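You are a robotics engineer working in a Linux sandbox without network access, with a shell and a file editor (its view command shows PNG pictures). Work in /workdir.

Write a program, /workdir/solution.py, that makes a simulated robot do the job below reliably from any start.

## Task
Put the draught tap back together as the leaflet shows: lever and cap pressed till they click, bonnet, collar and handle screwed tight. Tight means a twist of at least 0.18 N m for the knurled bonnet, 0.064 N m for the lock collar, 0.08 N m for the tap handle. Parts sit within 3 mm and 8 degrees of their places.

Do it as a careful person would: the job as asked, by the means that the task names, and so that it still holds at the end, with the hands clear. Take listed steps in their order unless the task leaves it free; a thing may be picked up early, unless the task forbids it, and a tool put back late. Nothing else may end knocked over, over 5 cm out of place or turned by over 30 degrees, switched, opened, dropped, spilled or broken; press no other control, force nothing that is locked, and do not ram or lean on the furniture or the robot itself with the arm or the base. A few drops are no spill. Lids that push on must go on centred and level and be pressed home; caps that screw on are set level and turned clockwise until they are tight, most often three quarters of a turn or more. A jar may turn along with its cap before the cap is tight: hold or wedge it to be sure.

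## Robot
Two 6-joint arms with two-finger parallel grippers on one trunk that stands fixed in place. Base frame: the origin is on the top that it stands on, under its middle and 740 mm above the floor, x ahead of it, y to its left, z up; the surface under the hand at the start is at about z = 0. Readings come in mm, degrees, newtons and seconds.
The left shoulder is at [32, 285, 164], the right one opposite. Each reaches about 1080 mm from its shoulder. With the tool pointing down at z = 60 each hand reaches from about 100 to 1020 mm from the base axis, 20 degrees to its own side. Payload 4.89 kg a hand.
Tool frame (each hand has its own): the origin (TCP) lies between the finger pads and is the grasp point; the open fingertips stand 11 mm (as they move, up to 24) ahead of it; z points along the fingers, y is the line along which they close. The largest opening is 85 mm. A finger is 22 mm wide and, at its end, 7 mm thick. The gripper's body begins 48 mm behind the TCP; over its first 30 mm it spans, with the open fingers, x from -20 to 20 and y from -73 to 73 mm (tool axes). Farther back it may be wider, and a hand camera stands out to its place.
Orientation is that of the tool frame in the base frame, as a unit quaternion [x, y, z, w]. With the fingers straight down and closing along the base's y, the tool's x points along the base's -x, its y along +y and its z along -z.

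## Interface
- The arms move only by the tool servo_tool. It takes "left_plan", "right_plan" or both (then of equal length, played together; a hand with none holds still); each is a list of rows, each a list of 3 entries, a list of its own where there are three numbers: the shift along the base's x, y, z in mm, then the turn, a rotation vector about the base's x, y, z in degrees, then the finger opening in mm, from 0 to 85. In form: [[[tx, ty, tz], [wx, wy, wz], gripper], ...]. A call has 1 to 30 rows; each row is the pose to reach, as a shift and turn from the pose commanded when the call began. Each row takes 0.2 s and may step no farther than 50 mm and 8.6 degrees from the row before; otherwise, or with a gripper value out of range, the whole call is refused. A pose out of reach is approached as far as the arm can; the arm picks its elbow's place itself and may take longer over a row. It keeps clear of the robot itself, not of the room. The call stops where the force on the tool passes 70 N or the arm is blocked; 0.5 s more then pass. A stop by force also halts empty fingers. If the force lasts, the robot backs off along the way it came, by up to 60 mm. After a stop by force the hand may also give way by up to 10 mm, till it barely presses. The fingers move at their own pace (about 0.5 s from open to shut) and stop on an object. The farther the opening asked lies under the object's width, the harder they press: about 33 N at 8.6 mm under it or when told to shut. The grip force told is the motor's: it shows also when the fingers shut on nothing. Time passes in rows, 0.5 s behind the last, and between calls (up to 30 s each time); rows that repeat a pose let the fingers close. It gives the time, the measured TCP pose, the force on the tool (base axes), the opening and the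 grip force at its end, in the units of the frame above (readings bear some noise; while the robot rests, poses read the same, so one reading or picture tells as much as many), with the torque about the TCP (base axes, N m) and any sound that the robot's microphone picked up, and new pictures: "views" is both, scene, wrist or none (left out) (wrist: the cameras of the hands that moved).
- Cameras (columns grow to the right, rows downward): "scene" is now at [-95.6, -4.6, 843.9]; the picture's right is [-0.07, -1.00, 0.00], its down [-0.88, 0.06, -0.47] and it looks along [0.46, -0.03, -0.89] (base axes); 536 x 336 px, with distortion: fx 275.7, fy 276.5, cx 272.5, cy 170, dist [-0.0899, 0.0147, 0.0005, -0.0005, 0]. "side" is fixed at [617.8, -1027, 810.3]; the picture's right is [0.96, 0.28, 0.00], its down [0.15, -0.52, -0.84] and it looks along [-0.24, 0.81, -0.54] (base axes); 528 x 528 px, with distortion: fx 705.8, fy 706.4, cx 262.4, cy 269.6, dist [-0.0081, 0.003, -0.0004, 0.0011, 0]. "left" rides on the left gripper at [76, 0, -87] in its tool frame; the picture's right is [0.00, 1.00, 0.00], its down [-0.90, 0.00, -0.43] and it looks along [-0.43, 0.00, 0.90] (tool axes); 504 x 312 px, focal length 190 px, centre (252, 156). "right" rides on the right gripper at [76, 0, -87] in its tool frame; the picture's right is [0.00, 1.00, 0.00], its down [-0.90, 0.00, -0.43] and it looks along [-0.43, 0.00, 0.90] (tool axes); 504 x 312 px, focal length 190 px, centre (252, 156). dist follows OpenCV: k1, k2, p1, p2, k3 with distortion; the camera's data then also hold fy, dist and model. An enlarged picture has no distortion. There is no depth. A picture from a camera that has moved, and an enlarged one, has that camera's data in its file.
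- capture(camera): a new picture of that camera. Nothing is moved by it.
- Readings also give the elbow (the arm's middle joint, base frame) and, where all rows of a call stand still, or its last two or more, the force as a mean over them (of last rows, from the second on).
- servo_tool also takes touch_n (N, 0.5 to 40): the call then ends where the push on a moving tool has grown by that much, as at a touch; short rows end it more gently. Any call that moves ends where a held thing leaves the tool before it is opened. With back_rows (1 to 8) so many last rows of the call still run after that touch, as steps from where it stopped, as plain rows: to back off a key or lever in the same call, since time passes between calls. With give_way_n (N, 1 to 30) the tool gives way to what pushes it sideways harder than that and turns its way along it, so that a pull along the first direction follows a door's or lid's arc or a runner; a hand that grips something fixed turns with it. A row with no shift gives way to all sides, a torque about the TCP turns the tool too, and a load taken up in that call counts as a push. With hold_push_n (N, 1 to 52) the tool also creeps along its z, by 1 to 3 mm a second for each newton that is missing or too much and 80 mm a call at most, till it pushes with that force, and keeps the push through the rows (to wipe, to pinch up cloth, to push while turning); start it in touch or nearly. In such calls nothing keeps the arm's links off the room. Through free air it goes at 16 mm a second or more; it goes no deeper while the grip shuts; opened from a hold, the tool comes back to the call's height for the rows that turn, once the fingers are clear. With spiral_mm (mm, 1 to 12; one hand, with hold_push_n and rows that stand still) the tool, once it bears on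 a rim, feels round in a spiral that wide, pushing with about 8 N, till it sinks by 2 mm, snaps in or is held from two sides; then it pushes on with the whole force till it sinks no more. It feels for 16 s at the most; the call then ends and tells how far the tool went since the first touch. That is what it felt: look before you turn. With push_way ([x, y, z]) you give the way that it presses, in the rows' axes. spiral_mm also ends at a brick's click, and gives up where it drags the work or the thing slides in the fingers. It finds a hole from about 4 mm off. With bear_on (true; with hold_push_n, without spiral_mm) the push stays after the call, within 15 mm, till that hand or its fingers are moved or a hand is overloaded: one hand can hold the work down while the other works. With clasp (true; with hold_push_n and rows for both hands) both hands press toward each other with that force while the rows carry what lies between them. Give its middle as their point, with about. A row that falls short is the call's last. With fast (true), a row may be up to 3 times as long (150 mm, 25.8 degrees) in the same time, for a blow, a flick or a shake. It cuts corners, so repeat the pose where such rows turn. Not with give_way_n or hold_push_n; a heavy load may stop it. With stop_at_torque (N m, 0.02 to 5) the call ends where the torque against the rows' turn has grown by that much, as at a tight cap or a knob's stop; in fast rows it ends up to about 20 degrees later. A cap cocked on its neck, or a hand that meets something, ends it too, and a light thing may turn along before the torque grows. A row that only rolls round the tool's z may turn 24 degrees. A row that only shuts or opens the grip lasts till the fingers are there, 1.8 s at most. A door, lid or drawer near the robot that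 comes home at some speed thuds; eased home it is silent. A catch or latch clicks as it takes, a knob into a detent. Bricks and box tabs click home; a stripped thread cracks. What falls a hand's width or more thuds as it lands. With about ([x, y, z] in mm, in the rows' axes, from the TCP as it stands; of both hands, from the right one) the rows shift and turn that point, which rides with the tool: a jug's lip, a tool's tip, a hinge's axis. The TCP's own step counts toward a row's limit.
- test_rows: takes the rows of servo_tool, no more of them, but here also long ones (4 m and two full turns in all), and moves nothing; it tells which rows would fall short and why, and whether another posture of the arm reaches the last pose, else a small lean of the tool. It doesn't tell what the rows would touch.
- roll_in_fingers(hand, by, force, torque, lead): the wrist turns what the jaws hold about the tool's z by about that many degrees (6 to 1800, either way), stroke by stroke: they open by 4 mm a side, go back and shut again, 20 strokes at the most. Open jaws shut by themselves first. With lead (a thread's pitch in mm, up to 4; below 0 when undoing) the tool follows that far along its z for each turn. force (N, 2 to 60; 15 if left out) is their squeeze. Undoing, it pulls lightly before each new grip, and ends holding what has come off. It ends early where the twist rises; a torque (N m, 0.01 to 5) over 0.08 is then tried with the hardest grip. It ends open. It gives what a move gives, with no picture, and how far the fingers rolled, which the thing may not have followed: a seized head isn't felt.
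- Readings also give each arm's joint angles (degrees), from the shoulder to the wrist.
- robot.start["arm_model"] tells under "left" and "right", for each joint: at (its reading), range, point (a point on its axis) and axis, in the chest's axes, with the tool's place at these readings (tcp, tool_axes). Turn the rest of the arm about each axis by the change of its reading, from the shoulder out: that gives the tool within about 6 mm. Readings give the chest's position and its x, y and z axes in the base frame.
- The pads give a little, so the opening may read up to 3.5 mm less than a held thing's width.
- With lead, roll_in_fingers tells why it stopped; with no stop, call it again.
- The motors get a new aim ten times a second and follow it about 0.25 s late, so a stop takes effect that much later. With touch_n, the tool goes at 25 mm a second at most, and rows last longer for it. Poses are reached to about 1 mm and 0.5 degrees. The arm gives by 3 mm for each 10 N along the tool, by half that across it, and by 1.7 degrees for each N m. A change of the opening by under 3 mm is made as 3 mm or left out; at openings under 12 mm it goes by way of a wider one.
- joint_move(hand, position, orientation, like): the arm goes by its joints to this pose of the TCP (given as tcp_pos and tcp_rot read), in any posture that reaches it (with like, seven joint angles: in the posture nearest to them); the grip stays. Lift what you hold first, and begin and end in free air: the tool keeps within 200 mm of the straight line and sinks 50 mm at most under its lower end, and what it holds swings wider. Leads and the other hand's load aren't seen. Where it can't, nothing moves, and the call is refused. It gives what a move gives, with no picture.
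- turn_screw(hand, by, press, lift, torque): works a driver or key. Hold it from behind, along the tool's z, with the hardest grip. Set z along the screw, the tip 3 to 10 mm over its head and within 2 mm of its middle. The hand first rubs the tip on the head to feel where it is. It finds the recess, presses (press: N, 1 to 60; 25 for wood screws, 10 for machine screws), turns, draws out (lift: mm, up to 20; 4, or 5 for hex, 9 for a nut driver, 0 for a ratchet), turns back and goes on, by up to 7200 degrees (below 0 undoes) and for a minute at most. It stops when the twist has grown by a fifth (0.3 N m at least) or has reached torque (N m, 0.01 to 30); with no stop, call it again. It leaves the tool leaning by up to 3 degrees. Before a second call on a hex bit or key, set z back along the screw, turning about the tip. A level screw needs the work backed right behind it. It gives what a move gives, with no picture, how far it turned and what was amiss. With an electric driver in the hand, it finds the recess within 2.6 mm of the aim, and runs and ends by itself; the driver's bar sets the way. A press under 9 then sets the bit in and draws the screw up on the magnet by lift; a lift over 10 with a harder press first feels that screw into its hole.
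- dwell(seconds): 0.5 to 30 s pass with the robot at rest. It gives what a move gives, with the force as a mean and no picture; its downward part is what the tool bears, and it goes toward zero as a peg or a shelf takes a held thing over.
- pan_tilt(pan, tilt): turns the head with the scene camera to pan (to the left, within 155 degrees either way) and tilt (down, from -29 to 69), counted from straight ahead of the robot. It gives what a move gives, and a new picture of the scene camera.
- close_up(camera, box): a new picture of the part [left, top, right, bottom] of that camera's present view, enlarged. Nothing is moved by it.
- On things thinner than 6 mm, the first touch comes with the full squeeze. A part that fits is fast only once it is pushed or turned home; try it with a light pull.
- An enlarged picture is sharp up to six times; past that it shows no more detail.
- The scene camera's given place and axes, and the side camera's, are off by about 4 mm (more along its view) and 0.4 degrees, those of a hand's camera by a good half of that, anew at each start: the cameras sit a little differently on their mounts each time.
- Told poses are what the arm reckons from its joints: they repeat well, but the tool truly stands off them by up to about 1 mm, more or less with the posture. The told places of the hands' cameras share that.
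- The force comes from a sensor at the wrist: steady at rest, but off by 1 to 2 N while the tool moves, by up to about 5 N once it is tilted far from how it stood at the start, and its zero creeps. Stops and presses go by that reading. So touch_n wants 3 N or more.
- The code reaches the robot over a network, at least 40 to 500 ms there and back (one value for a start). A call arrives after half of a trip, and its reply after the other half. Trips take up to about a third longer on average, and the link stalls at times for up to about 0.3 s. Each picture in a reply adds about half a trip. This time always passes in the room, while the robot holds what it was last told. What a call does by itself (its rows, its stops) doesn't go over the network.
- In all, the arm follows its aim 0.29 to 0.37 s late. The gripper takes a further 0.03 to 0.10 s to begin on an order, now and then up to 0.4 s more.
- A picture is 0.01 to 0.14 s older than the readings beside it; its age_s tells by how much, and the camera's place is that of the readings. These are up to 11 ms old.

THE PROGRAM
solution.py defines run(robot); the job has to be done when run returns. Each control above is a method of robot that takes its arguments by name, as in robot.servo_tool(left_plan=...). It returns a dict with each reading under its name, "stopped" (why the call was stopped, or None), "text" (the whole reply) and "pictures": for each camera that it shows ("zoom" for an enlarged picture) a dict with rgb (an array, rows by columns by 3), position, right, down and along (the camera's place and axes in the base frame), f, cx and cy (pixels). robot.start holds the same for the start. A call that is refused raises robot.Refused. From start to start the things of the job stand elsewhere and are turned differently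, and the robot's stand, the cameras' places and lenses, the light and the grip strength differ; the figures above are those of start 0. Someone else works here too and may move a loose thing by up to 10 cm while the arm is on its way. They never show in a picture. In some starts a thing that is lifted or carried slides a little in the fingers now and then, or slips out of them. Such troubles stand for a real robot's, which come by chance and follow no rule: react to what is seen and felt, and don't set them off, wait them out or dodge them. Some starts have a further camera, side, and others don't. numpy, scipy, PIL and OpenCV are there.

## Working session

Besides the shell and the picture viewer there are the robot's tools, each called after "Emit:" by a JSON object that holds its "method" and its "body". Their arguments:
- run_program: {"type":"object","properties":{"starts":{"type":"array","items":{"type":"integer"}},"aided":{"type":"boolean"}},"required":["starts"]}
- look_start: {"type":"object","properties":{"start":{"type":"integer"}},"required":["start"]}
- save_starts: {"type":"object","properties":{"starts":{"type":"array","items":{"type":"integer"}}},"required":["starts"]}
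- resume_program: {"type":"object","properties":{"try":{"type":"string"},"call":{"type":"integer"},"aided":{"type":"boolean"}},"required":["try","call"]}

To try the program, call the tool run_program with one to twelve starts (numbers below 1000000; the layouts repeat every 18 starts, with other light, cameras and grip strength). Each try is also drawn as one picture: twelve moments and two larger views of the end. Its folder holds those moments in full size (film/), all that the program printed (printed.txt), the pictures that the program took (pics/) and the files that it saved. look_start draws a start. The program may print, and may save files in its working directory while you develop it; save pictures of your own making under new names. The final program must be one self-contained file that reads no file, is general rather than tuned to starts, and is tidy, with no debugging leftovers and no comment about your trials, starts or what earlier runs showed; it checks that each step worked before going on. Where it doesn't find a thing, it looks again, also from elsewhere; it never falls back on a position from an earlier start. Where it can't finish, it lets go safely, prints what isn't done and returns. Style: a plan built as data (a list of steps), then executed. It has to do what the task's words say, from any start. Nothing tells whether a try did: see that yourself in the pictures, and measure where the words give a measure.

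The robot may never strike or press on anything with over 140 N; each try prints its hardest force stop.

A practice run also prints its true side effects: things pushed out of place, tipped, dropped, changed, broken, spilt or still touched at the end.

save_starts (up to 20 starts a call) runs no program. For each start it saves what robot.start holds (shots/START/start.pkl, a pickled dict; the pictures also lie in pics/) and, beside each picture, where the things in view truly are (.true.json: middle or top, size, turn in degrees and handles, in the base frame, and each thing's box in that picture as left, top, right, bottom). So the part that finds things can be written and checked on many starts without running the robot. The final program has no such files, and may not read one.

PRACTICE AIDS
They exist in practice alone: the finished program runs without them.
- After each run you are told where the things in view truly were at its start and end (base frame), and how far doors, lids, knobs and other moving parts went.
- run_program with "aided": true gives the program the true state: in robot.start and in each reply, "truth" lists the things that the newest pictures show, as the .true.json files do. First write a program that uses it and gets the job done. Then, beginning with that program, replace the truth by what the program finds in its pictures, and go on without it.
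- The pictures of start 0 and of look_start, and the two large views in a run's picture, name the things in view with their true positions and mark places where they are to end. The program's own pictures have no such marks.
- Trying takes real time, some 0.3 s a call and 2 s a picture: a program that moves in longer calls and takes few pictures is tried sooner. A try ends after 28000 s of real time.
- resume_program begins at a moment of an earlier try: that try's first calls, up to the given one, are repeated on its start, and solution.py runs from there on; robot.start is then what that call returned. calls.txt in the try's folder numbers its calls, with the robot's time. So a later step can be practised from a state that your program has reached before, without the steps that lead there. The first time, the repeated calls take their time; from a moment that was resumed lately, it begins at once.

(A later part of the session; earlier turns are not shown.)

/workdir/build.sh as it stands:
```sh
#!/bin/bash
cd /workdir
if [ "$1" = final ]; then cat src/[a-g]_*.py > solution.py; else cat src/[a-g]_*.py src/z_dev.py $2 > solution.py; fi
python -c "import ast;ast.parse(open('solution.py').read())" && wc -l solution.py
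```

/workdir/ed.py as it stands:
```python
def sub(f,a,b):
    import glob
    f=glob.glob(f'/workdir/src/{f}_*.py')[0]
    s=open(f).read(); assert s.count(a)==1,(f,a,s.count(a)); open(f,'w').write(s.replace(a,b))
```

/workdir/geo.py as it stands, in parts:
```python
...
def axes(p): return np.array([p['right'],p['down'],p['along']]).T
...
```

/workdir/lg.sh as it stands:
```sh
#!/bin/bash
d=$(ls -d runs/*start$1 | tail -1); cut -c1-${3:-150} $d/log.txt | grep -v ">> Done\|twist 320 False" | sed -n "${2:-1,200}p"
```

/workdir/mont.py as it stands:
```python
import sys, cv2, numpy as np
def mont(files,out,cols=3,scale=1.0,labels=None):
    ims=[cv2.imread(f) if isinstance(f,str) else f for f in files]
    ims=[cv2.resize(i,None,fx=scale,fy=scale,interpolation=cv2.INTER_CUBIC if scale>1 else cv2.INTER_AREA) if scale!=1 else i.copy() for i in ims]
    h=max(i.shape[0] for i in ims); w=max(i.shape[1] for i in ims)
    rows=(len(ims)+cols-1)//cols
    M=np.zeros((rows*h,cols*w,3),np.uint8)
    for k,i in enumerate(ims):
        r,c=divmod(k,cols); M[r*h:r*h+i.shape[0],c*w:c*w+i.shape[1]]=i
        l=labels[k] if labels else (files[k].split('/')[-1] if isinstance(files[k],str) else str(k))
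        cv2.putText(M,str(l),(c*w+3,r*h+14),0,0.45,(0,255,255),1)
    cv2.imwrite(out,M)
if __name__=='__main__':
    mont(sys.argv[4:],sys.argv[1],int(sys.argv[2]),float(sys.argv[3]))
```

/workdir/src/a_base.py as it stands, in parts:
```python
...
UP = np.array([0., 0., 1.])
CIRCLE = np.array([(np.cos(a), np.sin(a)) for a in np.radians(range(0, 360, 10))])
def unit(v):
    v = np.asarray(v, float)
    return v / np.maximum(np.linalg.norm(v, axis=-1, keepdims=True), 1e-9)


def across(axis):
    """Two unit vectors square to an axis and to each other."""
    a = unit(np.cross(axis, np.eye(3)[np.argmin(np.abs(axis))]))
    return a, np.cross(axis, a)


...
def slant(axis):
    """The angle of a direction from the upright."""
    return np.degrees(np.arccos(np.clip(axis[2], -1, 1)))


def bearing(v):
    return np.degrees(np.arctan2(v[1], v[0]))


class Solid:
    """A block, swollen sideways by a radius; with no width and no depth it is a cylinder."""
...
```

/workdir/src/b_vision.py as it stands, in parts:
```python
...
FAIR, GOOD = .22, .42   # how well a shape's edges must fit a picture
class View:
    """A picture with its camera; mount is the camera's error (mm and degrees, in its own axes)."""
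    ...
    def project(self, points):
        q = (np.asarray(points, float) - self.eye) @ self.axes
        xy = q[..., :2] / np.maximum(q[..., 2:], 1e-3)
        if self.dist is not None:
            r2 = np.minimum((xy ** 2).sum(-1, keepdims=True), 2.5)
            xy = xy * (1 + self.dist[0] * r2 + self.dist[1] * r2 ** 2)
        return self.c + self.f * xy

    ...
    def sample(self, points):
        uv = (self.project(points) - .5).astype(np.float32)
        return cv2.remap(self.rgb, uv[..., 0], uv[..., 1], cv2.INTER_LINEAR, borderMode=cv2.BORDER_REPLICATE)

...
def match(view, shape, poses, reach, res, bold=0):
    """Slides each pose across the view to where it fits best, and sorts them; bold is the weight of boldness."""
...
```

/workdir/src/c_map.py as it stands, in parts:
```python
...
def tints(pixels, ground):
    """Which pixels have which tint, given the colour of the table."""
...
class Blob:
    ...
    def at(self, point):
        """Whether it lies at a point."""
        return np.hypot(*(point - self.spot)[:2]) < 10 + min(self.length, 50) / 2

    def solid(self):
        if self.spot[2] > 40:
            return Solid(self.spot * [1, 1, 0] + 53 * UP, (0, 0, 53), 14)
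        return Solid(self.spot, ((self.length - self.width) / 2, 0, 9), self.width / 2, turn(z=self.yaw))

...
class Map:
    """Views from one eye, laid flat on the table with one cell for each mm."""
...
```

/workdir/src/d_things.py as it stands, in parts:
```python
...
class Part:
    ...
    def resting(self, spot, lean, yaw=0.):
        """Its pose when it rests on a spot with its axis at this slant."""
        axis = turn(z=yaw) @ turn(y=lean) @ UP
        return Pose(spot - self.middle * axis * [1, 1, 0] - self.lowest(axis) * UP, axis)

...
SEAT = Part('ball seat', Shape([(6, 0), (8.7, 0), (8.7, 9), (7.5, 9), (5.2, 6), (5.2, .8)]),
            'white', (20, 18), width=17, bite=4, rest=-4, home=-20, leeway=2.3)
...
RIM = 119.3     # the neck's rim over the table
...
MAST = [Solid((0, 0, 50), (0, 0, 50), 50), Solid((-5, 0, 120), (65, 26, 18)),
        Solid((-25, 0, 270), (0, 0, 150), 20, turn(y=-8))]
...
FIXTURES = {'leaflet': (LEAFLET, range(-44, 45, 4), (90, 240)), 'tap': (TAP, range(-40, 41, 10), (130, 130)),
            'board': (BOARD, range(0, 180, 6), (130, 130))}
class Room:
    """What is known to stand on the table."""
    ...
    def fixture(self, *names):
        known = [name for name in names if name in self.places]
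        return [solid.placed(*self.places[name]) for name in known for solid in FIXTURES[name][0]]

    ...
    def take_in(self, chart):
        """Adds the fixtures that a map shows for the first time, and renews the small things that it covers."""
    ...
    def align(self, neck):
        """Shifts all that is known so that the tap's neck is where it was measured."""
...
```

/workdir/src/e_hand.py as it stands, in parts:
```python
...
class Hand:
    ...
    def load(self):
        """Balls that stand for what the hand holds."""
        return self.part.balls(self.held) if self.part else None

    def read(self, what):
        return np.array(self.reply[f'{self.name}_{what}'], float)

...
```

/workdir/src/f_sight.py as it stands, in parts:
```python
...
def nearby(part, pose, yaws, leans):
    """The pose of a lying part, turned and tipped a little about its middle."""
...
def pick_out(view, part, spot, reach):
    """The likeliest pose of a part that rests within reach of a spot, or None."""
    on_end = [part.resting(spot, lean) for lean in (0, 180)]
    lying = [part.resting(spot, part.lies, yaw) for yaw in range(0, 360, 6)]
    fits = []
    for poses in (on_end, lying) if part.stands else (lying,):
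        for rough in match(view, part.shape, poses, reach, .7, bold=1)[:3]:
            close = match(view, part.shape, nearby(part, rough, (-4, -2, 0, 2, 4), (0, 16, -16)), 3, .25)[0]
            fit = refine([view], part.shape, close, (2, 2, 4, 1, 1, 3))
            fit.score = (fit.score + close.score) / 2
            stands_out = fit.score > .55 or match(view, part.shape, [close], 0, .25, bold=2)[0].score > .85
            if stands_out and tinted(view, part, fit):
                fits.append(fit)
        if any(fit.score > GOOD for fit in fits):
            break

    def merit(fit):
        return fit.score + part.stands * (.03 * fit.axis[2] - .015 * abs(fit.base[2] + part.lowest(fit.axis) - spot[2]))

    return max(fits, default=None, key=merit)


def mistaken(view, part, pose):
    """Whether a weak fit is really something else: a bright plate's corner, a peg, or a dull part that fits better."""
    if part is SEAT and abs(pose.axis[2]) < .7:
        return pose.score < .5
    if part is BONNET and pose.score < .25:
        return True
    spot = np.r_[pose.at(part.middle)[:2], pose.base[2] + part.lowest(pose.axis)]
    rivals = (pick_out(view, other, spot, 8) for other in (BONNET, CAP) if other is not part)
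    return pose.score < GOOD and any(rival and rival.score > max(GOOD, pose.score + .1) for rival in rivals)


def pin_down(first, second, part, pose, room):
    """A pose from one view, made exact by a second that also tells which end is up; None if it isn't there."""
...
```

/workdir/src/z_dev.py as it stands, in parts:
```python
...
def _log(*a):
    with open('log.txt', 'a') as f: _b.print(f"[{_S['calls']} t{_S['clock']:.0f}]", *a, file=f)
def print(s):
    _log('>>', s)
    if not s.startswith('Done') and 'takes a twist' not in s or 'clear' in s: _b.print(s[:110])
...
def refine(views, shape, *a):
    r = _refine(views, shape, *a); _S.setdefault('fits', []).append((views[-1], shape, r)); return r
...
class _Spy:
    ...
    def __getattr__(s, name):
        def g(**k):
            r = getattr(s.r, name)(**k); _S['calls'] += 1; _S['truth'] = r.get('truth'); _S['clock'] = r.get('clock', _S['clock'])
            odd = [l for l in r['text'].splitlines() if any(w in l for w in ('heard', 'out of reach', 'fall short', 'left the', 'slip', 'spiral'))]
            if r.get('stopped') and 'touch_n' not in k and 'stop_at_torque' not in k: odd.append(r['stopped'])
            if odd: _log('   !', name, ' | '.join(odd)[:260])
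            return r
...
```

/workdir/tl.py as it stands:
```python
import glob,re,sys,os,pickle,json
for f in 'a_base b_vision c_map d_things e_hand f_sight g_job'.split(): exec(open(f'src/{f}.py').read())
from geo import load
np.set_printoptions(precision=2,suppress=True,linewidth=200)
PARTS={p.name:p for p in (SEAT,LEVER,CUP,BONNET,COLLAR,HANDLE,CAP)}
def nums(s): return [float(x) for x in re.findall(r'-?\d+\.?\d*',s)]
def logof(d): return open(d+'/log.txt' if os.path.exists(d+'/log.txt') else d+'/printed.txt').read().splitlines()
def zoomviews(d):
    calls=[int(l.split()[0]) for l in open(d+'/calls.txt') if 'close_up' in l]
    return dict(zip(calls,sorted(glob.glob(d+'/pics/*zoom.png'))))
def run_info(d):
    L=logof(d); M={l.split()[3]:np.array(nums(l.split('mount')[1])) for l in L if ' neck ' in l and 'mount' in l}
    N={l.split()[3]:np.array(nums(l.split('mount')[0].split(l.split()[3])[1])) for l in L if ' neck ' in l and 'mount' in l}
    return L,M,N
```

```bash
cd /workdir && python - <<'E'
exec(open('tl.py').read())
from mont import mont
d='runs/070_start273'; z=zoomviews(d); e='runs/070_start263'; y=zoomviews(e); g='runs/067_start244'; x=zoomviews(g)
mont([z[96],z[107],z[110],y[61],x[92],y[121]],'v/a.png',3,.9)
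E
sed -n 110,116p runs/070_start273/calls.txt; sed -n 61,67p runs/070_start263/calls.txt; grep -n "left hand\|test_rows" runs/070_start273/log.txt | head -5 | cut -c1-200
```

```text
110 176.4 s close_up
111 177.9 s test_rows
112 180.8 s servo_tool
113 183.4 s servo_tool
114 186.8 s servo_tool
115 187.1 s test_rows
116 191.1 s servo_tool
61 85.7 s close_up
62 87.0 s test_rows
63 90.0 s servo_tool
64 92.9 s servo_tool
65 96.3 s servo_tool
66 96.6 s test_rows
67 101.5 s servo_tool
4:[31 t47] >> Done: measure the neck with the left hand.
51:[235 t356]    ! test_rows left hand would fall short: row 11, 12, 13, 14 (row 11: the arm would meet the robot's body; short by 22.0 mm and 7.0 degrees; another posture of the arm reaches the last 
53:[240 t363]    ! test_rows right hand would fall short: row 10, 11, 12, 13, 14 (row 10: the arm would meet the robot's body; short by 1.0 mm and 6.0 degrees; another posture of the arm reaches the l
54:[241 t363]    ! test_rows right hand would fall short: row 10, 11, 12, 13, 14 (row 10: the arm would meet the robot's body; short by 1.0 mm and 4.0 degrees; another posture of the arm reaches the l
55:[242 t363]    ! test_rows right hand would fall short: row 5, 6, 7, 8, 9, 10, 11 (row 5: the arm would meet the robot's body; short by 4.0 mm and 11.0 degrees; another posture of the arm reaches th
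```

View /workdir/v/a.png

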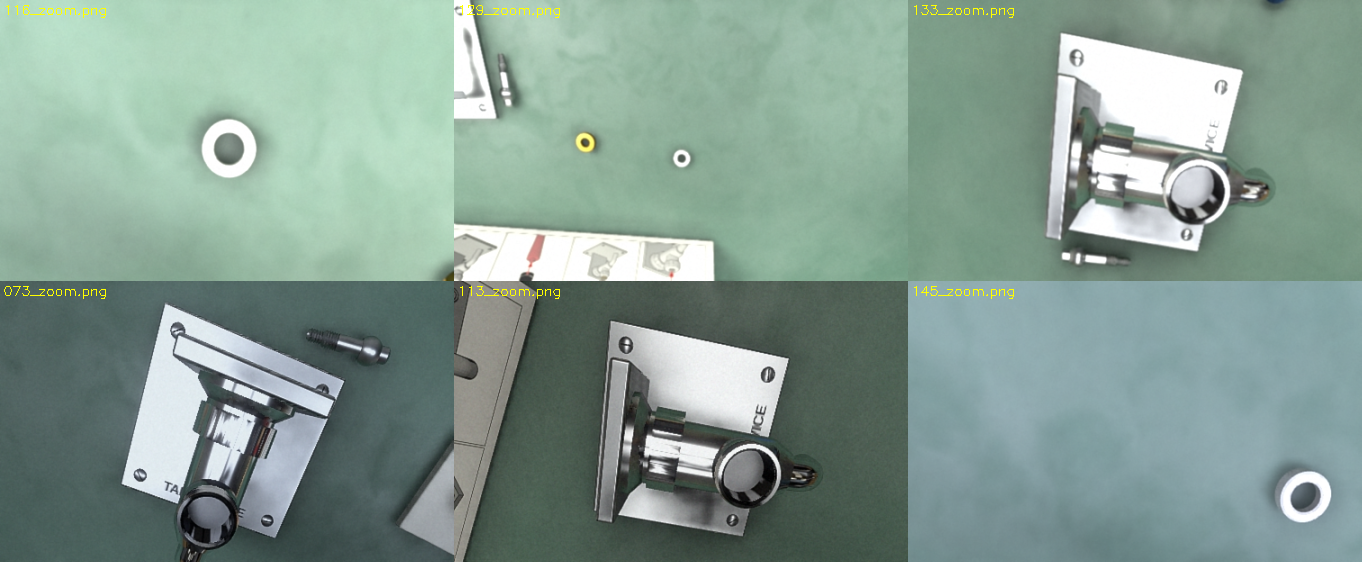

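```bash
cd /workdir && python - <<'E'
from ed import sub
sub('f','''def tinted(view, part, pose):''','''def tint_shares(view, points):
    """The share of the points at which the picture has each tint."""
    return {tint: some.mean() for tint, some in tints(view.sample(points), np.median(view.rgb, axis=(0, 1))).items()}


def off_white(view, pose):
    """Whether there is nothing white round the seat; on a bright plate its edges alone have to show it."""
    return tint_shares(view, pose.at(SEAT.middle) + 15 * CIRCLE[None] @ across(unit(view.eye - pose.base)))['white'] < .1


def tinted(view, part, pose):''')
sub('f','''    shares = {k: m.mean() for k, m in tints(view.sample(rings), np.median(view.rgb, axis=(0, 1))).items()}
''','''    shares = tint_shares(view, rings)
''')
E
cat > t75.py <<'E'
exec(open('tl.py').read())
from multiprocessing import Pool
jobs=[]
for d in sorted(glob.glob('runs/0[3-7][0-9]_*')):
    if not os.path.exists(d+'/log.txt') or int(d[5:8])<40: continue
    z=None; L=logof(d)
    for i,l in enumerate(L):
        m=re.search(r'pick_out ball seat (\[.*\]) (\d+) (None|mid (\[.*\]) slant ([\d.]+))',l)
        if m and (m.group(3)=='None' or float(m.group(5))>20 or i%7==0):
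            z=z or zoomviews(d); c=int(l[1:].split()[0])
            if c in z: jobs.append((z[c],np.array(nums(m.group(1))),int(m.group(2)),m.group(3)!='None',any('took' in k for k in L[i+1:i+6])))
def f(j):
    view=View(load(j[0])); part=SEAT; spot=j[1]; out=[]
    for poses in ([part.resting(spot, lean) for lean in (0, 180)],[part.resting(spot, part.lies, yaw) for yaw in range(0, 360, 6)]):
        best=None
        for rough in match(view, part.shape, poses, j[2], .7, bold=1)[:3]:
            close = match(view, part.shape, nearby(part, rough, (-4, -2, 0, 2, 4), (0, 16, -16)), 3, .25)[0]
            fit = refine([view], part.shape, close, (2, 2, 4, 1, 1, 3)); sc=(fit.score+close.score)/2
            if tinted(view,part,fit):
                r=(round(sc,2),round(match(view, part.shape, [close], 0, .25, bold=2)[0].score,2),round(float(tint_shares(view, fit.at(SEAT.middle) + 15 * CIRCLE[None] @ across(unit(view.eye - fit.base)))['white']),2))
                best=max(best,r) if best else r
        out.append(best)
    return (j[0][5:-9],j[2],j[3],j[4],*out)
with Pool(2) as P: R=P.map(f,jobs)
pickle.dump(R,open('t75.pkl','wb'))
E
time OMP_NUM_THREADS=1 python t75.py; python - <<'E'
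import pickle
R=pickle.load(open('/workdir/t75.pkl','rb')); print(len(R))
print('taken, on end:',sorted(r[4] for r in R if r[3] and r[4] and r[4]>(r[5] or (0,)))[:12])
print('taken, lying:',sorted(r[5] for r in R if r[3] and r[5] and r[5]>(r[4] or (0,))))
print('not taken, on end:',sorted([(r[4],r[0][4:]) for r in R if not r[3] and r[4] and (r[4][2]<.2 or r[4][1]>.85)]))
print('not taken, lying:',sorted([r[5] for r in R if not r[3] and r[5] and r[5][0]>.4]))
E
grep -n "grip cost\|held up\|put down" runs/070_start262/log.txt | cut -c1-80 | awk '{print $0}' | tr '\n' ';' | cut -c1-1800
```

```text
268
taken, on end: [(0.03, 0.01, 0.53), (0.03, 0.04, 0.22), (0.04, 0.03, 0.17), (0.14, 0.53, 0.47), (0.15, 0.58, 0.47), (0.16, 0.62, 0.39), (0.17, 0.62, 0.39), (0.18, 0.31, 0.47), (0.29, 0.41, 0.19), (0.49, 0.89, 0.0), (0.58, 1.35, 0.0), (0.6, 0.92, 0.94)]
taken, lying: [(0.04, 0.08, 0.69), (0.07, 0.09, 0.47), (0.07, 0.09, 0.53), (0.07, 0.1, 0.53), (0.25, 0.86, 0.92), (0.32, 0.76, 0.06), (0.4, 0.62, 0.28), (0.44, 1.11, 0.69), (0.44, 1.11, 0.75), (0.45, 0.81, 0.61), (0.45, 1.12, 0.72), (0.6, 1.06, 0.0), (0.62, 1.1, 0.0), (0.63, 1.03, 0.0), (0.63, 1.04, 0.0), (0.63, 1.09, 0.0), (0.64, 1.11, 0.0), (0.64, 1.13, 0.0), (0.65, 1.07, 0.0), (0.65, 1.08, 0.0), (0.66, 1.1, 0.0), (0.67, 1.07, 0.0), (0.68, 1.01, 0.0), (0.7, 1.02, 0.0), (0.7, 1.21, 0.0), (0.73, 1.17, 0.0), (0.74, 1.03, 0.0), (0.75, 1.06, 0.0)]
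not taken, on end: [((0.12, 0.26, 0.03), 'start273/pics/275'), ((0.17, 0.3, 0.0), 'start273/pics/093'), ((0.18, 0.69, 0.0), 'start65/pics/149'), ((0.19, 0.27, 0.19), 'start263/pics/099'), ((0.2, 0.4, 0.08), 'start256/pics/205'), ((0.29, 0.39, 0.06), 'start54/pics/152'), ((0.34, 0.56, 0.06), 'start233/pics/078'), ((0.36, 0.67, 0.08), 'start244/pics/117'), ((0.37, 0.38, 0.03), 'start245/pics/101'), ((0.41, 0.48, 0.19), 'start248/pics/192'), ((0.41, 0.81, 0.11), 'start64/pics/118'), ((0.44, 0.67, 0.14), 'start56/pics/109'), ((0.48, 0.76, 0.0), 'start273/pics/116'), ((0.49, 0.88, 0.0), 'start273/pics/073')]
not taken, lying: [(0.41, 1.0, 0.39), (0.43, 0.8, 0.08), (0.44, 0.8, 0.17), (0.44, 0.82, 0.03), (0.44, 0.82, 0.08), (0.45, 0.82, 0.17), (0.45, 0.82, 0.58), (0.45, 1.0, 0.61), (0.45, 1.05, 0.39), (0.46, 0.5, 0.39), (0.46, 0.65, 0.36), (0.46, 0.78, 0.14), (0.46, 0.79, 0.17), (0.46, 0.98, 0.64), (0.46, 1.02, 0.78), (0.47, 0.66, 0.39), (0.47, 0.82, 0.17), (0.48, 0.68, 0.39), (0.48, 0.86, 0.17), (0.48, 1.1, 0.78), (0.51, 1.0, 0.5), (0.52, 1.1, 0.5), (0.52, 1.11, 0.47), (0.52, 1.12, 0.47), (0.53, 1.1, 0.47), (0.64, 0.75, 0.0)]
8:[63 t108]    grip cost 17 room 13.2;16:[88 t151]    grip cost 17 room 18.2;27:[108 t181]    grip cost 1109 room 2.7;30:[119 t202] put down [140.  -73.9  54.3];32:[130 t229]    grip cost 61 room 4.2;45:[152 t267]    grip cost 17 room 44.5;53:[177 t310]    grip cost 17 room 33.8;64:[199 t348]    grip cost 1060 room 23.4;76:[248 t437]    grip cost 1045 room 12.0;78:[252 t444]    grip cost 2075 room 20.6;82:[262 t464] put down [380.6 263.5  56.7];85:[267 t475]    grip cost 1075 room 30.7;88:[278 t498] put down [494.6 -49.2  54.4];90:[288 t520]    grip cost 50 room 11.9;109:[347 t643]    grip cost 1050 room 25.3;117:[379 t706]    grip cost 20 room 21.9;127:[398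 t748] put down [139.9  80.1  55.4];129:[404 t761]    grip cost 2065 room 22.2;132:[414 t781] put down [202.1  10.2  55. ];134:[420 t793]    grip cost 20 room 42.0;153:[475 t901]    grip cost 23 room 38.6;158:[491 t933]    grip cost 1068 room 30.5;161:[501 t954] put down [ 412.3 -307.1   96. ];163:[507 t964]    grip cost 23 room 72.4;183:[564 t1086]    grip cost 24 room 20.4;191:[589 t1127]    grip cost 1069 room 15.8;194:[599 t1146] put down [ 488.  -192.9   54.7];196:[604 t1154]    grip cost 24 room 44.0;
real	2m1.308s
user	3m49.810s
sys	0m5.472s
```

```bash
cd /workdir && python - <<'E'
from ed import sub
sub('f','''def off_white(view, pose):
    """Whether there is nothing white round the seat; on a bright plate its edges alone have to show it."""
    return tint_shares(view, pose.at(SEAT.middle) + 15 * CIRCLE[None] @ across(unit(view.eye - pose.base)))['white'] < .1
''','''def lone_white(view, part, pose):
    """Whether the part is a white one with nothing else white round it."""
    ring = pose.at(part.middle) + (part.shape.radius + 6) * CIRCLE @ across(unit(view.eye - pose.base))
    return part.tint == 'white' and tint_shares(view, ring[None])['white'] < .1
''')
sub('f','''            stands_out = fit.score > .55 or match(view, part.shape, [close], 0, .25, bold=2)[0].score > .85
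            if stands_out and tinted(view, part, fit):
''','''            plain = fit.score > (GOOD if lone_white(view, part, fit) else .55)
            if (plain or match(view, part.shape, [close], 0, .25, bold=2)[0].score > .85) and tinted(view, part, fit):
''')
sub('f','''        return pose.score < .5
''','''        return pose.score < (.5 if lone_white(view, part, pose) else .58)
''')
s=open('src/z_dev.py').read()
s=s.replace("""            odd = [l for""","""            for t in r.get('truth') or []:
                if t['name'] in ('tap leaflet', 'drying board'):
                    c = np.array(t['centre'], float); o = _S.setdefault(t['name'], (c, _S['calls']))
                    if np.abs(c - o[0]).max() > 1.5: _log('   MOVED', t['name'], c - o[0], 'since call', o[1])
                    _S[t['name']] = (c if np.abs(c - o[0]).max() > 1.5 else o[0], _S['calls'])
            odd = [l for""")
open('src/z_dev.py','w').write(s)
E
./build.sh dev x_drop.py
```

```text
1638 solution.py
```

Emit:
{"method": "run_program", "body": {"starts": [273,262,264,265], "aided": true}}

```text
start 273: the program ran to its end; ended at 1072 s after 618 calls; force stops 0; side effects: none; picture: runs/071_start273/film.png
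truly, at the start (base frame, mm): ball seat middle [179.0, 209.0, 5.0], turned 141.0 degrees; bearing cup middle [188.0, -27.0, 5.0], turned -35.0 degrees; ball lever middle [264.0, 142.0, 6.0], turned -87.0 degrees; knurled bonnet middle [-30.0, 160.0, 9.0], turned 137.0 degrees; lock collar middle [324.0, 216.0, 5.0], turned -63.0 degrees; tap handle middle [214.0, -172.0, 58.0], turned -72.0 degrees; handle cap middle [49.0, -115.0, 10.0], turned -50.0 degrees; tap leaflet middle [524.0, 142.0, 133.0], turned -94.0 degrees; drying board middle [203.0, -139.0, 14.0], turned -72.0 degrees
truly, at the end (base frame, mm): ball seat middle [225.0, 70.0, 103.0], turned 128.0 degrees; bearing cup middle [225.0, 70.0, 119.0], turned -24.0 degrees; ball lever middle [225.0, 70.0, 122.0], turned -156.0 degrees; knurled bonnet middle [225.0, 70.0, 118.0], turned -20.0 degrees; lock collar middle [225.0, 70.0, 134.0], turned 28.0 degrees; tap handle middle [225.0, 70.0, 186.0], turned -28.0 degrees; handle cap middle [225.0, 70.0, 236.0], turned -83.0 degrees; tap leaflet middle [524.0, 142.0, 133.0], turned -94.0 degrees
dropped ball seat 0
dropped bearing cup 0
dropped bonnet 180
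dropped lock collar 90
lock collar: the lock collar's thread did not take, so it may be upside down; trying again
dropped handle 88
dropped cap 0
Done: move the hands clear.

start 262: the program ran to its end; ended at 1225 s after 645 calls; force stops 0; side effects: none; picture: runs/071_start262/film.png
truly, at the start (base frame, mm): ball seat middle [185.0, 97.0, 5.0], turned 29.0 degrees; bearing cup middle [236.0, 2.0, 5.0], turned 174.0 degrees; ball lever middle [357.0, 8.0, 6.0], turned -51.0 degrees; knurled bonnet middle [76.0, 230.0, 9.0], turned 130.0 degrees; lock collar middle [216.0, 315.0, 5.0], turned 55.0 degrees; tap handle middle [357.0, -122.0, 58.0], turned -85.0 degrees; handle cap middle [255.0, -214.0, 10.0], turned -61.0 degrees; tap leaflet middle [541.0, 234.0, 133.0], turned -106.0 degrees; drying board middle [354.0, -87.0, 14.0], turned -85.0 degrees
truly, at the end (base frame, mm): ball seat middle [275.0, 120.0, 104.0], turned -4.0 degrees; bearing cup middle [275.0, 120.0, 119.0], turned 112.0 degrees; ball lever middle [275.0, 120.0, 122.0], turned -134.0 degrees; knurled bonnet middle [275.0, 120.0, 118.0], turned 143.0 degrees; lock collar middle [275.0, 120.0, 134.0], turned -137.0 degrees; tap handle middle [275.0, 120.0, 186.0], turned 38.0 degrees; handle cap middle [275.0, 120.0, 236.0], turned -94.0 degrees; tap leaflet middle [541.0, 234.0, 133.0], turned -106.0 degrees
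dropped ball seat 0
dropped bearing cup 0
dropped bonnet 180
dropped lock collar 180
lock collar: the lock collar's thread did not take, so it may be upside down; trying again
dropped handle 88
dropped cap 175
Done: move the hands clear.

start 264: the program ran to its end; ended at 1099 s after 519 calls; force stops 0; side effects: none; picture: runs/071_start264/film.png
truly, at the start (base frame, mm): ball seat middle [385.0, 137.0, 5.0], turned -149.0 degrees; bearing cup middle [440.0, -68.0, 5.0], turned -13.0 degrees; ball lever middle [253.0, -169.0, 6.0], turned -94.0 degrees; knurled bonnet middle [322.0, -53.0, 9.0], turned 100.0 degrees; lock collar middle [178.0, 0.0, 5.0], turned 144.0 degrees; tap handle middle [386.0, -228.0, 58.0], turned -91.0 degrees; handle cap middle [214.0, -109.0, 10.0], turned 21.0 degrees; tap leaflet middle [595.0, 12.0, 133.0], turned -86.0 degrees; drying board middle [386.0, -193.0, 14.0], turned -91.0 degrees
truly, at the end (base frame, mm): ball seat middle [325.0, 20.0, 103.0], turned -136.0 degrees; bearing cup middle [325.0, 20.0, 119.0], turned -35.0 degrees; ball lever middle [325.0, 20.0, 122.0], turned 114.0 degrees; knurled bonnet middle [325.0, 20.0, 118.0], turned 46.0 degrees; lock collar middle [325.0, 20.0, 134.0], turned 48.0 degrees; tap handle middle [325.0, 20.0, 186.0], turned -31.0 degrees; handle cap middle [325.0, 20.0, 236.0], turned 80.0 degrees; drying board middle [386.0, -193.0, 14.0], turned -91.0 degrees
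dropped ball seat 0
dropped bearing cup 0
dropped bonnet 0
dropped lock collar 0
dropped handle 88
dropped cap 0
Done: move the hands clear.

start 265: the program ran to its end; ended at 1121 s after 618 calls; force stops 0; side effects: none; picture: runs/071_start265/film.png
truly, at the start (base frame, mm): ball seat middle [274.0, 151.0, 5.0], turned -59.0 degrees; bearing cup middle [256.0, -269.0, 5.0], turned -82.0 degrees; ball lever middle [151.0, -98.0, 6.0], turned -92.0 degrees; knurled bonnet middle [404.0, -3.0, 9.0], turned -70.0 degrees; lock collar middle [397.0, 198.0, 5.0], turned -31.0 degrees; tap handle middle [376.0, -262.0, 58.0], turned -77.0 degrees; handle cap middle [322.0, 84.0, 10.0], turned 0.0 degrees; tap leaflet middle [566.0, 79.0, 133.0], turned -98.0 degrees; drying board middle [368.0, -228.0, 14.0], turned -77.0 degrees
truly, at the end (base frame, mm): ball seat middle [275.0, -30.0, 103.0], turned -102.0 degrees; bearing cup middle [275.0, -30.0, 119.0], turned 1.0 degrees; ball lever middle [275.0, -30.0, 122.0], turned 105.0 degrees; knurled bonnet middle [275.0, -30.0, 118.0], turned -81.0 degrees; lock collar middle [275.0, -30.0, 134.0], turned 2.0 degrees; tap handle middle [275.0, -30.0, 186.0], turned 161.0 degrees; handle cap middle [275.0, -30.0, 236.0], turned -87.0 degrees; drying board middle [368.0, -228.0, 14.0], turned -77.0 degrees
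dropped ball seat 180
ball lever: it slipped out of the fingers; looking for it
dropped lock collar 0
dropped handle 88
dropped cap 0
Done: move the hands clear.
```

```bash
cd /workdir && ./lg.sh 262 1,3 170;  grep -n "MOVED" runs/071*/log.txt; sed -n '1p;76,92p' runs/070_start262/log.txt | cut -c1-170; python - <<'E'
import glob,re,json,numpy as np
T={0:None}
# truth leaflet poses by layout, from saved shots
tr={}
for f in glob.glob('/workdir/shots/*/pics/*scene.true.json'):
    s=int(f.split('/')[3]); d=json.load(open(f)); d=d if isinstance(d,list) else d.get('things',d)
    for t in d:
        if isinstance(t,dict) and t.get('name')=='tap leaflet': tr[s%18]=(np.array(t['centre'][:2],float),t['yaw']+90)
E=[]
for f in sorted(glob.glob('/workdir/runs/0[5-7]*/log.txt')):
    L=open(f).read().splitlines(); s=int(f.split('start')[1].split('/')[0])
    m=re.search(r"'leaflet': \(array\(\[(.*?)\]\), np.int64\((.*?)\)\), 'tap': \(array\(\[(.*?)\]\)",L[0]); n=[l for l in L if 'neck right' in l]
    if not m or not n or s%18 not in tr: continue
    o=np.array([float(x) for x in m.group(1).split(',')]); y=float(m.group(2)); tap=np.array([float(x) for x in m.group(3).split(',')])
    neck=np.array([float(x) for x in re.findall(r'-?\d+\.?\d*',n[0].split('right')[1])[:2]]); o=o+neck-tap
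    c=o+96*np.array([np.cos(np.radians(y)),np.sin(np.radians(y))]); t,ty=tr[s%18]
    R=np.array([[np.cos(np.radians(ty)),np.sin(np.radians(ty))],[-np.sin(np.radians(ty)),np.cos(np.radians(ty))]])
    E.append((*(R@(c-t)),y-ty,s))
E=np.array(E); np.set_printoptions(precision=1,suppress=True); print(len(E)); print(np.percentile(E[:,:3],[0,5,50,95,100],axis=0)); print(E[E[:,3]==262])
E
```

```text
[9 t7] survey {'leaflet': (array([458.5, 266.5]), np.int64(-16)), 'tap': (array([278.5, 126.5]), np.int64(0)), 'board': (array([358.5, -79.5]), np.int64(95))} 6
[31 t51] neck left [275.29 119.7  118.8 ] mount [ 0.2  -0.89  3.93  0.14  0.1  -0.05]
[55 t88] neck right [274.66 119.81 118.6 ] mount [-1.72 -0.23  1.82 -0.33 -0.08  0.44]
[9 t8] survey {'leaflet': (array([458.5, 268.5]), np.int64(-16)), 'tap': (array([278.5, 126.5]), np.int64(0)), 'board': (array([358.5, -79.5]), np.int64(95))} 6
[248 t437]    grip cost 1045 room 12.0
[249 t437] pin_down mid [284.23 377.72   8.26] slant 180.0 yaw -44 score 0.49
[252 t444]    grip cost 2075 room 20.6
[253 t444] pin_down mid [284.42 377.61   7.8 ] slant 180.0 yaw 174 score 0.60
[257 t453] took left yaw 75 lean -135 [ 2.66  0.   13.59] F [-0.1  0.6 -3.3] Tz 0.10 w 30.1 gf 35.9
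[257 t453] took left yaw 75 lean -135 [ 2.66  0.   13.59] F [-0.1  0.6 -3.3] Tz 0.10 w 30.1 gf 35.9
[262 t464] put down [380.6 263.5  56.7]
[265 t469] pick_out bonnet [380.6  280.17  -0.6 ] 28 mid [381.55 278.35  15.71] slant 89.4 yaw 90 score 0.39
[265 t469] pick_out cap [381.55 278.35   0.61] 8 None
[267 t475]    grip cost 1075 room 30.7
[268 t475] pin_down mid [381.04 278.37  14.85] slant 90.0 yaw 90 score 0.45
[272 t484] took left yaw 90 lean -45 [ 7.09  0.   21.68] F [-0.5 -0.1 -2.4] Tz 0.09 w 30.1 gf 35.7
[278 t498] put down [494.6 -49.2  54.4]
[285 t511] pick_out bonnet [499.76 -40.18  -0.6 ] 28 mid [498.24 -42.1    8.93] slant 0.4 yaw -154 score 0.56
[288 t520]    grip cost 50 room 11.9
[289 t520] pin_down mid [498.27 -42.17   8.38] slant 0.0 yaw -157 score 0.55
[293 t528] took right yaw 30 lean 0 [-4.13 -0.   24.71] F [-0.7  0.  -0.5] Tz -0.04 w 30.1 gf 35.5
44
[[ 3.3 -2.8 -1. ]
 [ 5.3 -2.1 -1. ]
 [ 7.7  1.5  0. ]
 [ 9.2  3.8  0. ]
 [10.3  4.   1. ]]
[[  5.3   2.9   0.  262. ]
 [  5.9   1.    0.  262. ]]
```

```bash
cd /workdir && python - <<'E'
exec(open('tl.py').read())
t=[t for t in json.load(open(sorted(glob.glob('shots/201/pics/*scene.true.json'))[0])) if t['name']=='tap leaflet'] ; print(t)
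d='runs/070_start273'; L,M,N=run_info(d); z=zoomviews(d)
room=Room(); room.take_in(Map([View(load(z[k])) for k in sorted(z)[:4]])); room.align(N['right']); print(room.places)
ims=[]
for c,h in ((179,'left'),(107,'left'),(208,'left'),(132,'left')):
    v=View(load(z[c]),M[h]); im=v.rgb[:,:,::-1].copy(); s=room.fixture('leaflet')[0]
    for zz,col in ((5,(0,0,255)),(0,(255,0,0))):
        P=np.array([[a*166,b*212,zz] for a,b in ((-1,-1),(-1,1),(1,1),(1,-1))]); P=s.middle+P@s.axes.T
        P=np.vstack([np.linspace(P[i],P[(i+1)%4],60) for i in range(4)]); P=P[(P-v.eye)@v.axes[:,2]>20]
        for q in v.project(P): cv2.circle(im,(int(q[0]),int(q[1])),1,col,-1)
    ims.append(im)
from mont import mont
mont(ims,'v/a.png',2,1.2)
E
```

```text
Traceback (most recent call last):
  File "<stdin>", line 2, in <module>
TypeError: string indices must be integers, not 'str'
```

View /workdir/v/a.png

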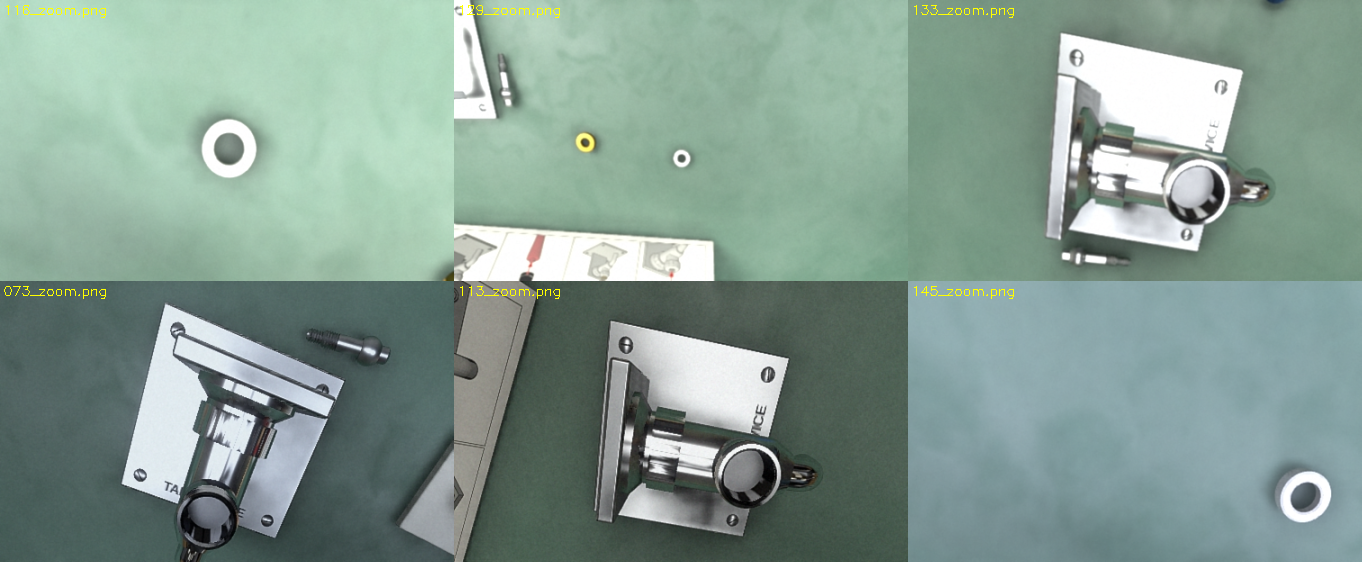

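```bash
cd /workdir && python - <<'E'
exec(open('tl.py').read())
J=json.load(open(sorted(glob.glob('shots/201/pics/*scene.true.json'))[0])); print([t for v in J.values() if isinstance(v,list) for t in v if isinstance(t,dict) and t.get('name')=='tap leaflet'])
d='runs/070_start273'; L,M,N=run_info(d); z=zoomviews(d)
room=Room(); room.take_in(Map([View(load(z[k])) for k in sorted(z)[:4]])); room.align(N['right']); print(room.places)
ims=[]
for c,h in ((179,'left'),(107,'left'),(208,'left'),(132,'left')):
    v=View(load(z[c]),M[h]); im=v.rgb[:,:,::-1].copy(); s=room.fixture('leaflet')[0]
    for zz,col in ((5,(0,0,255)),(0,(255,0,0))):
        P=np.array([[a*166,b*212,zz] for a,b in ((-1,-1),(-1,1),(1,1),(1,-1))]); P=s.middle+P@s.axes.T
        P=np.vstack([np.linspace(P[i],P[(i+1)%4],60) for i in range(4)]); P=P[(P-v.eye)@v.axes[:,2]>20]
        for q in v.project(P): cv2.circle(im,(int(q[0]),int(q[1])),1,col,-1)
    ims.append(im)
from mont import mont
mont(ims,'v/a.png',2,1.2)
E
```

```text
[{'name': 'tap leaflet', 'centre': [523.0, 142.0, 133.0], 'size': [420.0, 193.0, 265.0], 'yaw': -94.0, 'tilt': 0, 'foot_top_z': [0.0, 265.0], 'box': [134, -12, 297, 97]}]
{'leaflet': (array([434.99, 152.16,   0.  ]), np.int64(-4)), 'tap': (array([224.99,  70.16,   0.  ]), np.int64(0)), 'board': (array([ 204.99, -137.84,    0.  ]), np.int64(109))}
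```

View /workdir/v/a.png

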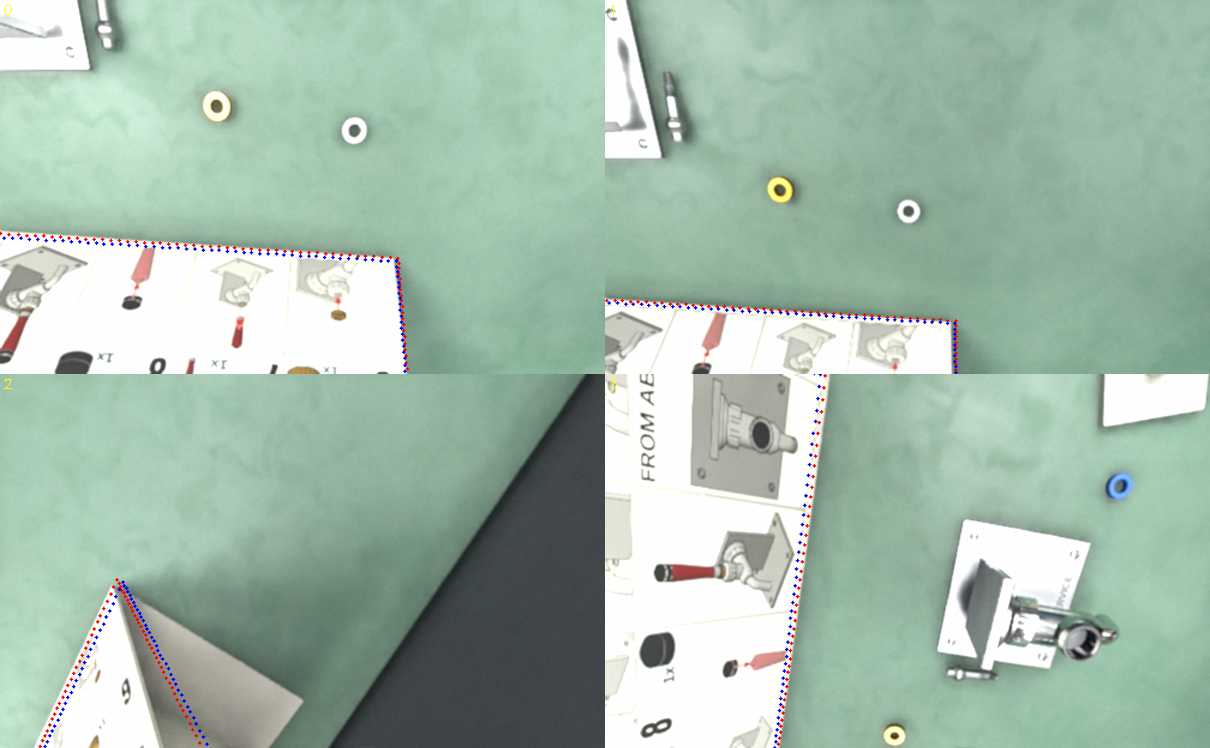

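```bash
cd /workdir && python - <<'E'
from ed import sub
sub('d','''        """The big things; behind the table there is a wall."""
        wall = [Solid((self.far + 490, 0, 1000), (500, 2000, 1000))] if self.far else []
        return MAST + self.fixture(*FIXTURES) + self.stack + wall
''','''        """The big things, with room to spare round the light leaflet; behind the table there is a wall."""
        wall = [Solid((self.far + 490, 0, 1000), (500, 2000, 1000))] if self.far else []
        leaflet = [Solid(solid.middle, solid.half + 4, axes=solid.axes) for solid in self.fixture('leaflet')]
        return MAST + self.fixture('tap', 'board') + leaflet + self.stack + wall
''')
E
cat > t76.py <<'E'
exec(open('tl.py').read())
ev=[]
for d in sorted(glob.glob('runs/0[4-7][0-9]_*')):
    if not os.path.exists(d+'/log.txt') or int(d[5:8])<48: continue
    L,M,N=run_info(d); z=zoomviews(d); first=None
    for i,l in enumerate(L):
        c=int(l[1:].split()[0])
        m=re.search(r'pick_out ([a-z ]+) (\[.*\]) (\d+) mid (\[.*\]) slant ([\d.]+) yaw (-?\d+) score ([\d.]+)',l)
        if m and m.group(3)!='8': first=(m.group(1),z.get(c),np.array(nums(m.group(2))),int(m.group(3)))
        m=re.search(r'pin_down mid (\[.*\]) slant ([\d.]+) yaw (-?\d+) score ([\d.]+)',l)
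        if m and i+1<len(L) and 'took' in L[i+1] and c in z and first[1]:
            h=L[i+1].split()[3]; p=load(first[1])
            ev.append(dict(d=d,part=first[0],f1=first[1],spot=first[2],reach=first[3],f2=z[c],mid=np.array(nums(m.group(1))),slant=float(m.group(2)),yaw=float(m.group(3)),mount=M[h],level=N['right'][2]-RIM,tap=N['right'],b=np.median(p['rgb'],axis=(0,1))))
pickle.dump(ev,open('t76.pkl','wb'))
B=np.array([e['b'] for e in ev]); print(len(ev),np.percentile(B,[0,1,5,25,50,75,95,99,100],axis=0))
for name in PARTS: print(name,np.percentile([e['b'][1] for e in ev if e['part']==name],[0,5,50,95,100]))
for e in sorted(ev,key=lambda e:-e['b'][1])[:8]: print(e['f1'],e['part'],e['b'])
E
python t76.py
```

```text
883 [[ 59.    70.    63.  ]
 [ 65.82  80.64  71.82]
 [ 74.    88.1   79.  ]
 [ 84.   101.    91.  ]
 [ 96.   114.   101.  ]
 [110.   128.   115.  ]
 [129.   148.   134.9 ]
 [145.   170.54 154.18]
 [164.   199.   176.  ]]
ball seat [ 81.    83.35 111.   140.   180.  ]
ball lever [ 75.  90. 113. 147. 199.]
bearing cup [ 76.    88.95 111.   142.05 162.  ]
bonnet [ 72.    88.55 108.5  149.45 191.  ]
lock collar [ 70.    88.95 117.   152.2  179.  ]
handle [ 83.  102.7 124.  151.  157. ]
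cap [ 87.   93.  116.5 145.5 170. ]
runs/071_start273/pics/171_zoom.png ball lever [164. 199. 176.]
runs/071_start273/pics/272_zoom.png bonnet [158. 191. 170.]
runs/071_start273/pics/112_zoom.png ball seat [148. 180. 160.]
runs/071_start273/pics/378_zoom.png lock collar [146. 179. 157.]
runs/071_start273/pics/074_zoom.png ball seat [144. 178. 156.]
runs/071_start273/pics/411_zoom.png lock collar [146. 178. 157.]
runs/071_start273/pics/427_zoom.png lock collar [144. 177. 155.]
runs/071_start273/pics/288_zoom.png bonnet [145. 175. 154.]
```

```bash
cd /workdir && cat > t77.py <<'E'
exec(open('tl.py').read())
from multiprocessing import Pool
import random
ev=pickle.load(open('t76.pkl','rb')); random.seed(int(sys.argv[3]) if len(sys.argv)>3 else 1); random.shuffle(ev)
target=float(sys.argv[1]); n=int(sys.argv[2])
names=sys.argv[4].split(',') if len(sys.argv)>4 else PARTS
jobs=[e for name in names for e in [e for e in ev if e['part']==name][:n]]
def gain(f,k,seed=0):
    p=load(f); a=p['rgb']*k
    if k<1: a=a+cv2.resize(np.random.default_rng(seed).normal(0,2,(a.shape[0]//2,a.shape[1]//2,3)),a.shape[1::-1])
    p['rgb']=a.clip(0,255).astype(np.uint8); return p
def f(e):
    part=PARTS[e['part']]; k=target/e['b'][1]
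    room=Room(); room.level=e['level']; room.floor=lambda s: s*[1,1,0]+UP*e['spot'][2]
    v1,v2=View(gain(e['f1'],k),e['mount']),View(gain(e['f2'],k),e['mount'])
    pose=pick_out(v1,part,e['spot'],e['reach'])
    tag=(e['f1'][5:-9],e['part'],round(e['slant']),round(k,2))
    if not pose: return ('none',*tag)
    if mistaken(v1,part,pose): return ('mistaken',*tag,round(pose.score,2))
    x=pin_down(v1,v2,part,pose,room)
    if not x: return ('pin none',*tag,round(pose.score,2),round(slant(pose.axis)))
    err=np.hypot(*(x.at(part.middle)-e['mid'])[:2]); ds=abs(slant(x.axis)-e['slant'])
    if not part.sided and ds>170: ds=0
    dy=abs((bearing(x.axis)-e['yaw']+180)%360-180) if 20<e['slant']<160 else 0
    if (not part.sided or part is SEAT) and dy>170: dy=180-dy
    if err>1 or ds>10 or dy>6: return ('wrong',*tag,round(err,1),round(ds),round(dy),round(pose.score,2),round(x.score,2))
    if part.sided and abs(slant(pose.axis)-e['slant'])>90: return ('first flip',*tag)
with Pool(2) as P: R=P.map(f,jobs)
print('target',target,len(jobs),'bad',sum(r is not None for r in R))
for r in R:
    if r: print('  ',*r)
E
time OMP_NUM_THREADS=1 python t77.py 195 30;  OMP_NUM_THREADS=1 python t77.py 60 20
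```

```text
target 195.0 210 bad 8
   none 067_start244/pics/141 ball seat 0 2.05
   first flip 048_start65/pics/129 ball seat 0 1.97
   none 065_start244/pics/128 ball seat 0 2.38
   first flip 059_start220/pics/071 ball seat 0 2.12
   none 061_start238/pics/072 ball seat 0 2.05
   none 070_start279/pics/325 bonnet 180 1.41
   wrong 066_start241/pics/293 bonnet 0 1.81 1.5 0 0 0.53 0.45
   wrong 067_start248/pics/549 cap 0 1.91 2.4 0 0 0.58 0.57
target 60.0 140 bad 3
   none 061_start243/pics/132 ball lever 113 0.54
   none 048_start117/pics/183 ball lever 97 0.54
   none 048_start65/pics/637 handle 88 0.55
real	1m45.775s
user	3m5.780s
sys	0m3.297s
```

```bash
cd /workdir && cat > t78.py <<'E'
exec(open('t77.py').read().split('target=')[0])
def gain(f,k,seed=0):
    p=load(f); a=p['rgb']*k
    if k<1: a=a+cv2.resize(np.random.default_rng(seed).normal(0,2,(a.shape[0]//2,a.shape[1]//2,3)),a.shape[1::-1])
    p['rgb']=a.clip(0,255).astype(np.uint8); return p
ims=[]
for key,t in [('067_start244/pics/141',195),('065_start244/pics/128',195),('061_start238/pics/072',195),('070_start279/pics/325',195),('061_start243/pics/132',60),('048_start117/pics/183',60),('048_start65/pics/637',60),('067_start248/pics/549',195)]:
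    e=[e for e in ev if key in e['f1']][0]; part=PARTS[e['part']]
    view=View(gain(e['f1'],t/e['b'][1]),e['mount']); ims.append(view.rgb[:,:,::-1])
    p=part.resting(np.r_[e['mid'][:2],e['spot'][2]],e['slant'],e['yaw'])
    close = match(view, part.shape, nearby(part, p, (-4, -2, 0, 2, 4), (0, 16, -16)), 3, .25)[0]
    fit = refine([view], part.shape, close, (2, 2, 4, 1, 1, 3))
    print(key,part.name,'%.2f %.2f bold %.2f'%(fit.score,close.score,match(view, part.shape, [close], 0, .25, bold=2)[0].score),tinted(view,part,fit),lone_white(view,part,fit))
from mont import mont
mont(ims,'v/a.png',4,.65)
E
python t78.py
```

```text
067_start244/pics/141 ball seat 0.32 0.32 bold 0.72 True False
065_start244/pics/128 ball seat 0.34 0.32 bold 0.71 True False
061_start238/pics/072 ball seat 0.45 0.57 bold 0.72 True False
070_start279/pics/325 bonnet 0.32 0.46 bold 0.75 True False
061_start243/pics/132 ball lever 0.49 0.41 bold 0.91 True False
048_start117/pics/183 ball lever 0.41 0.31 bold 1.03 True False
048_start65/pics/637 handle 0.48 0.60 bold 1.10 True False
067_start248/pics/549 cap 0.56 0.58 bold 1.04 True False
```

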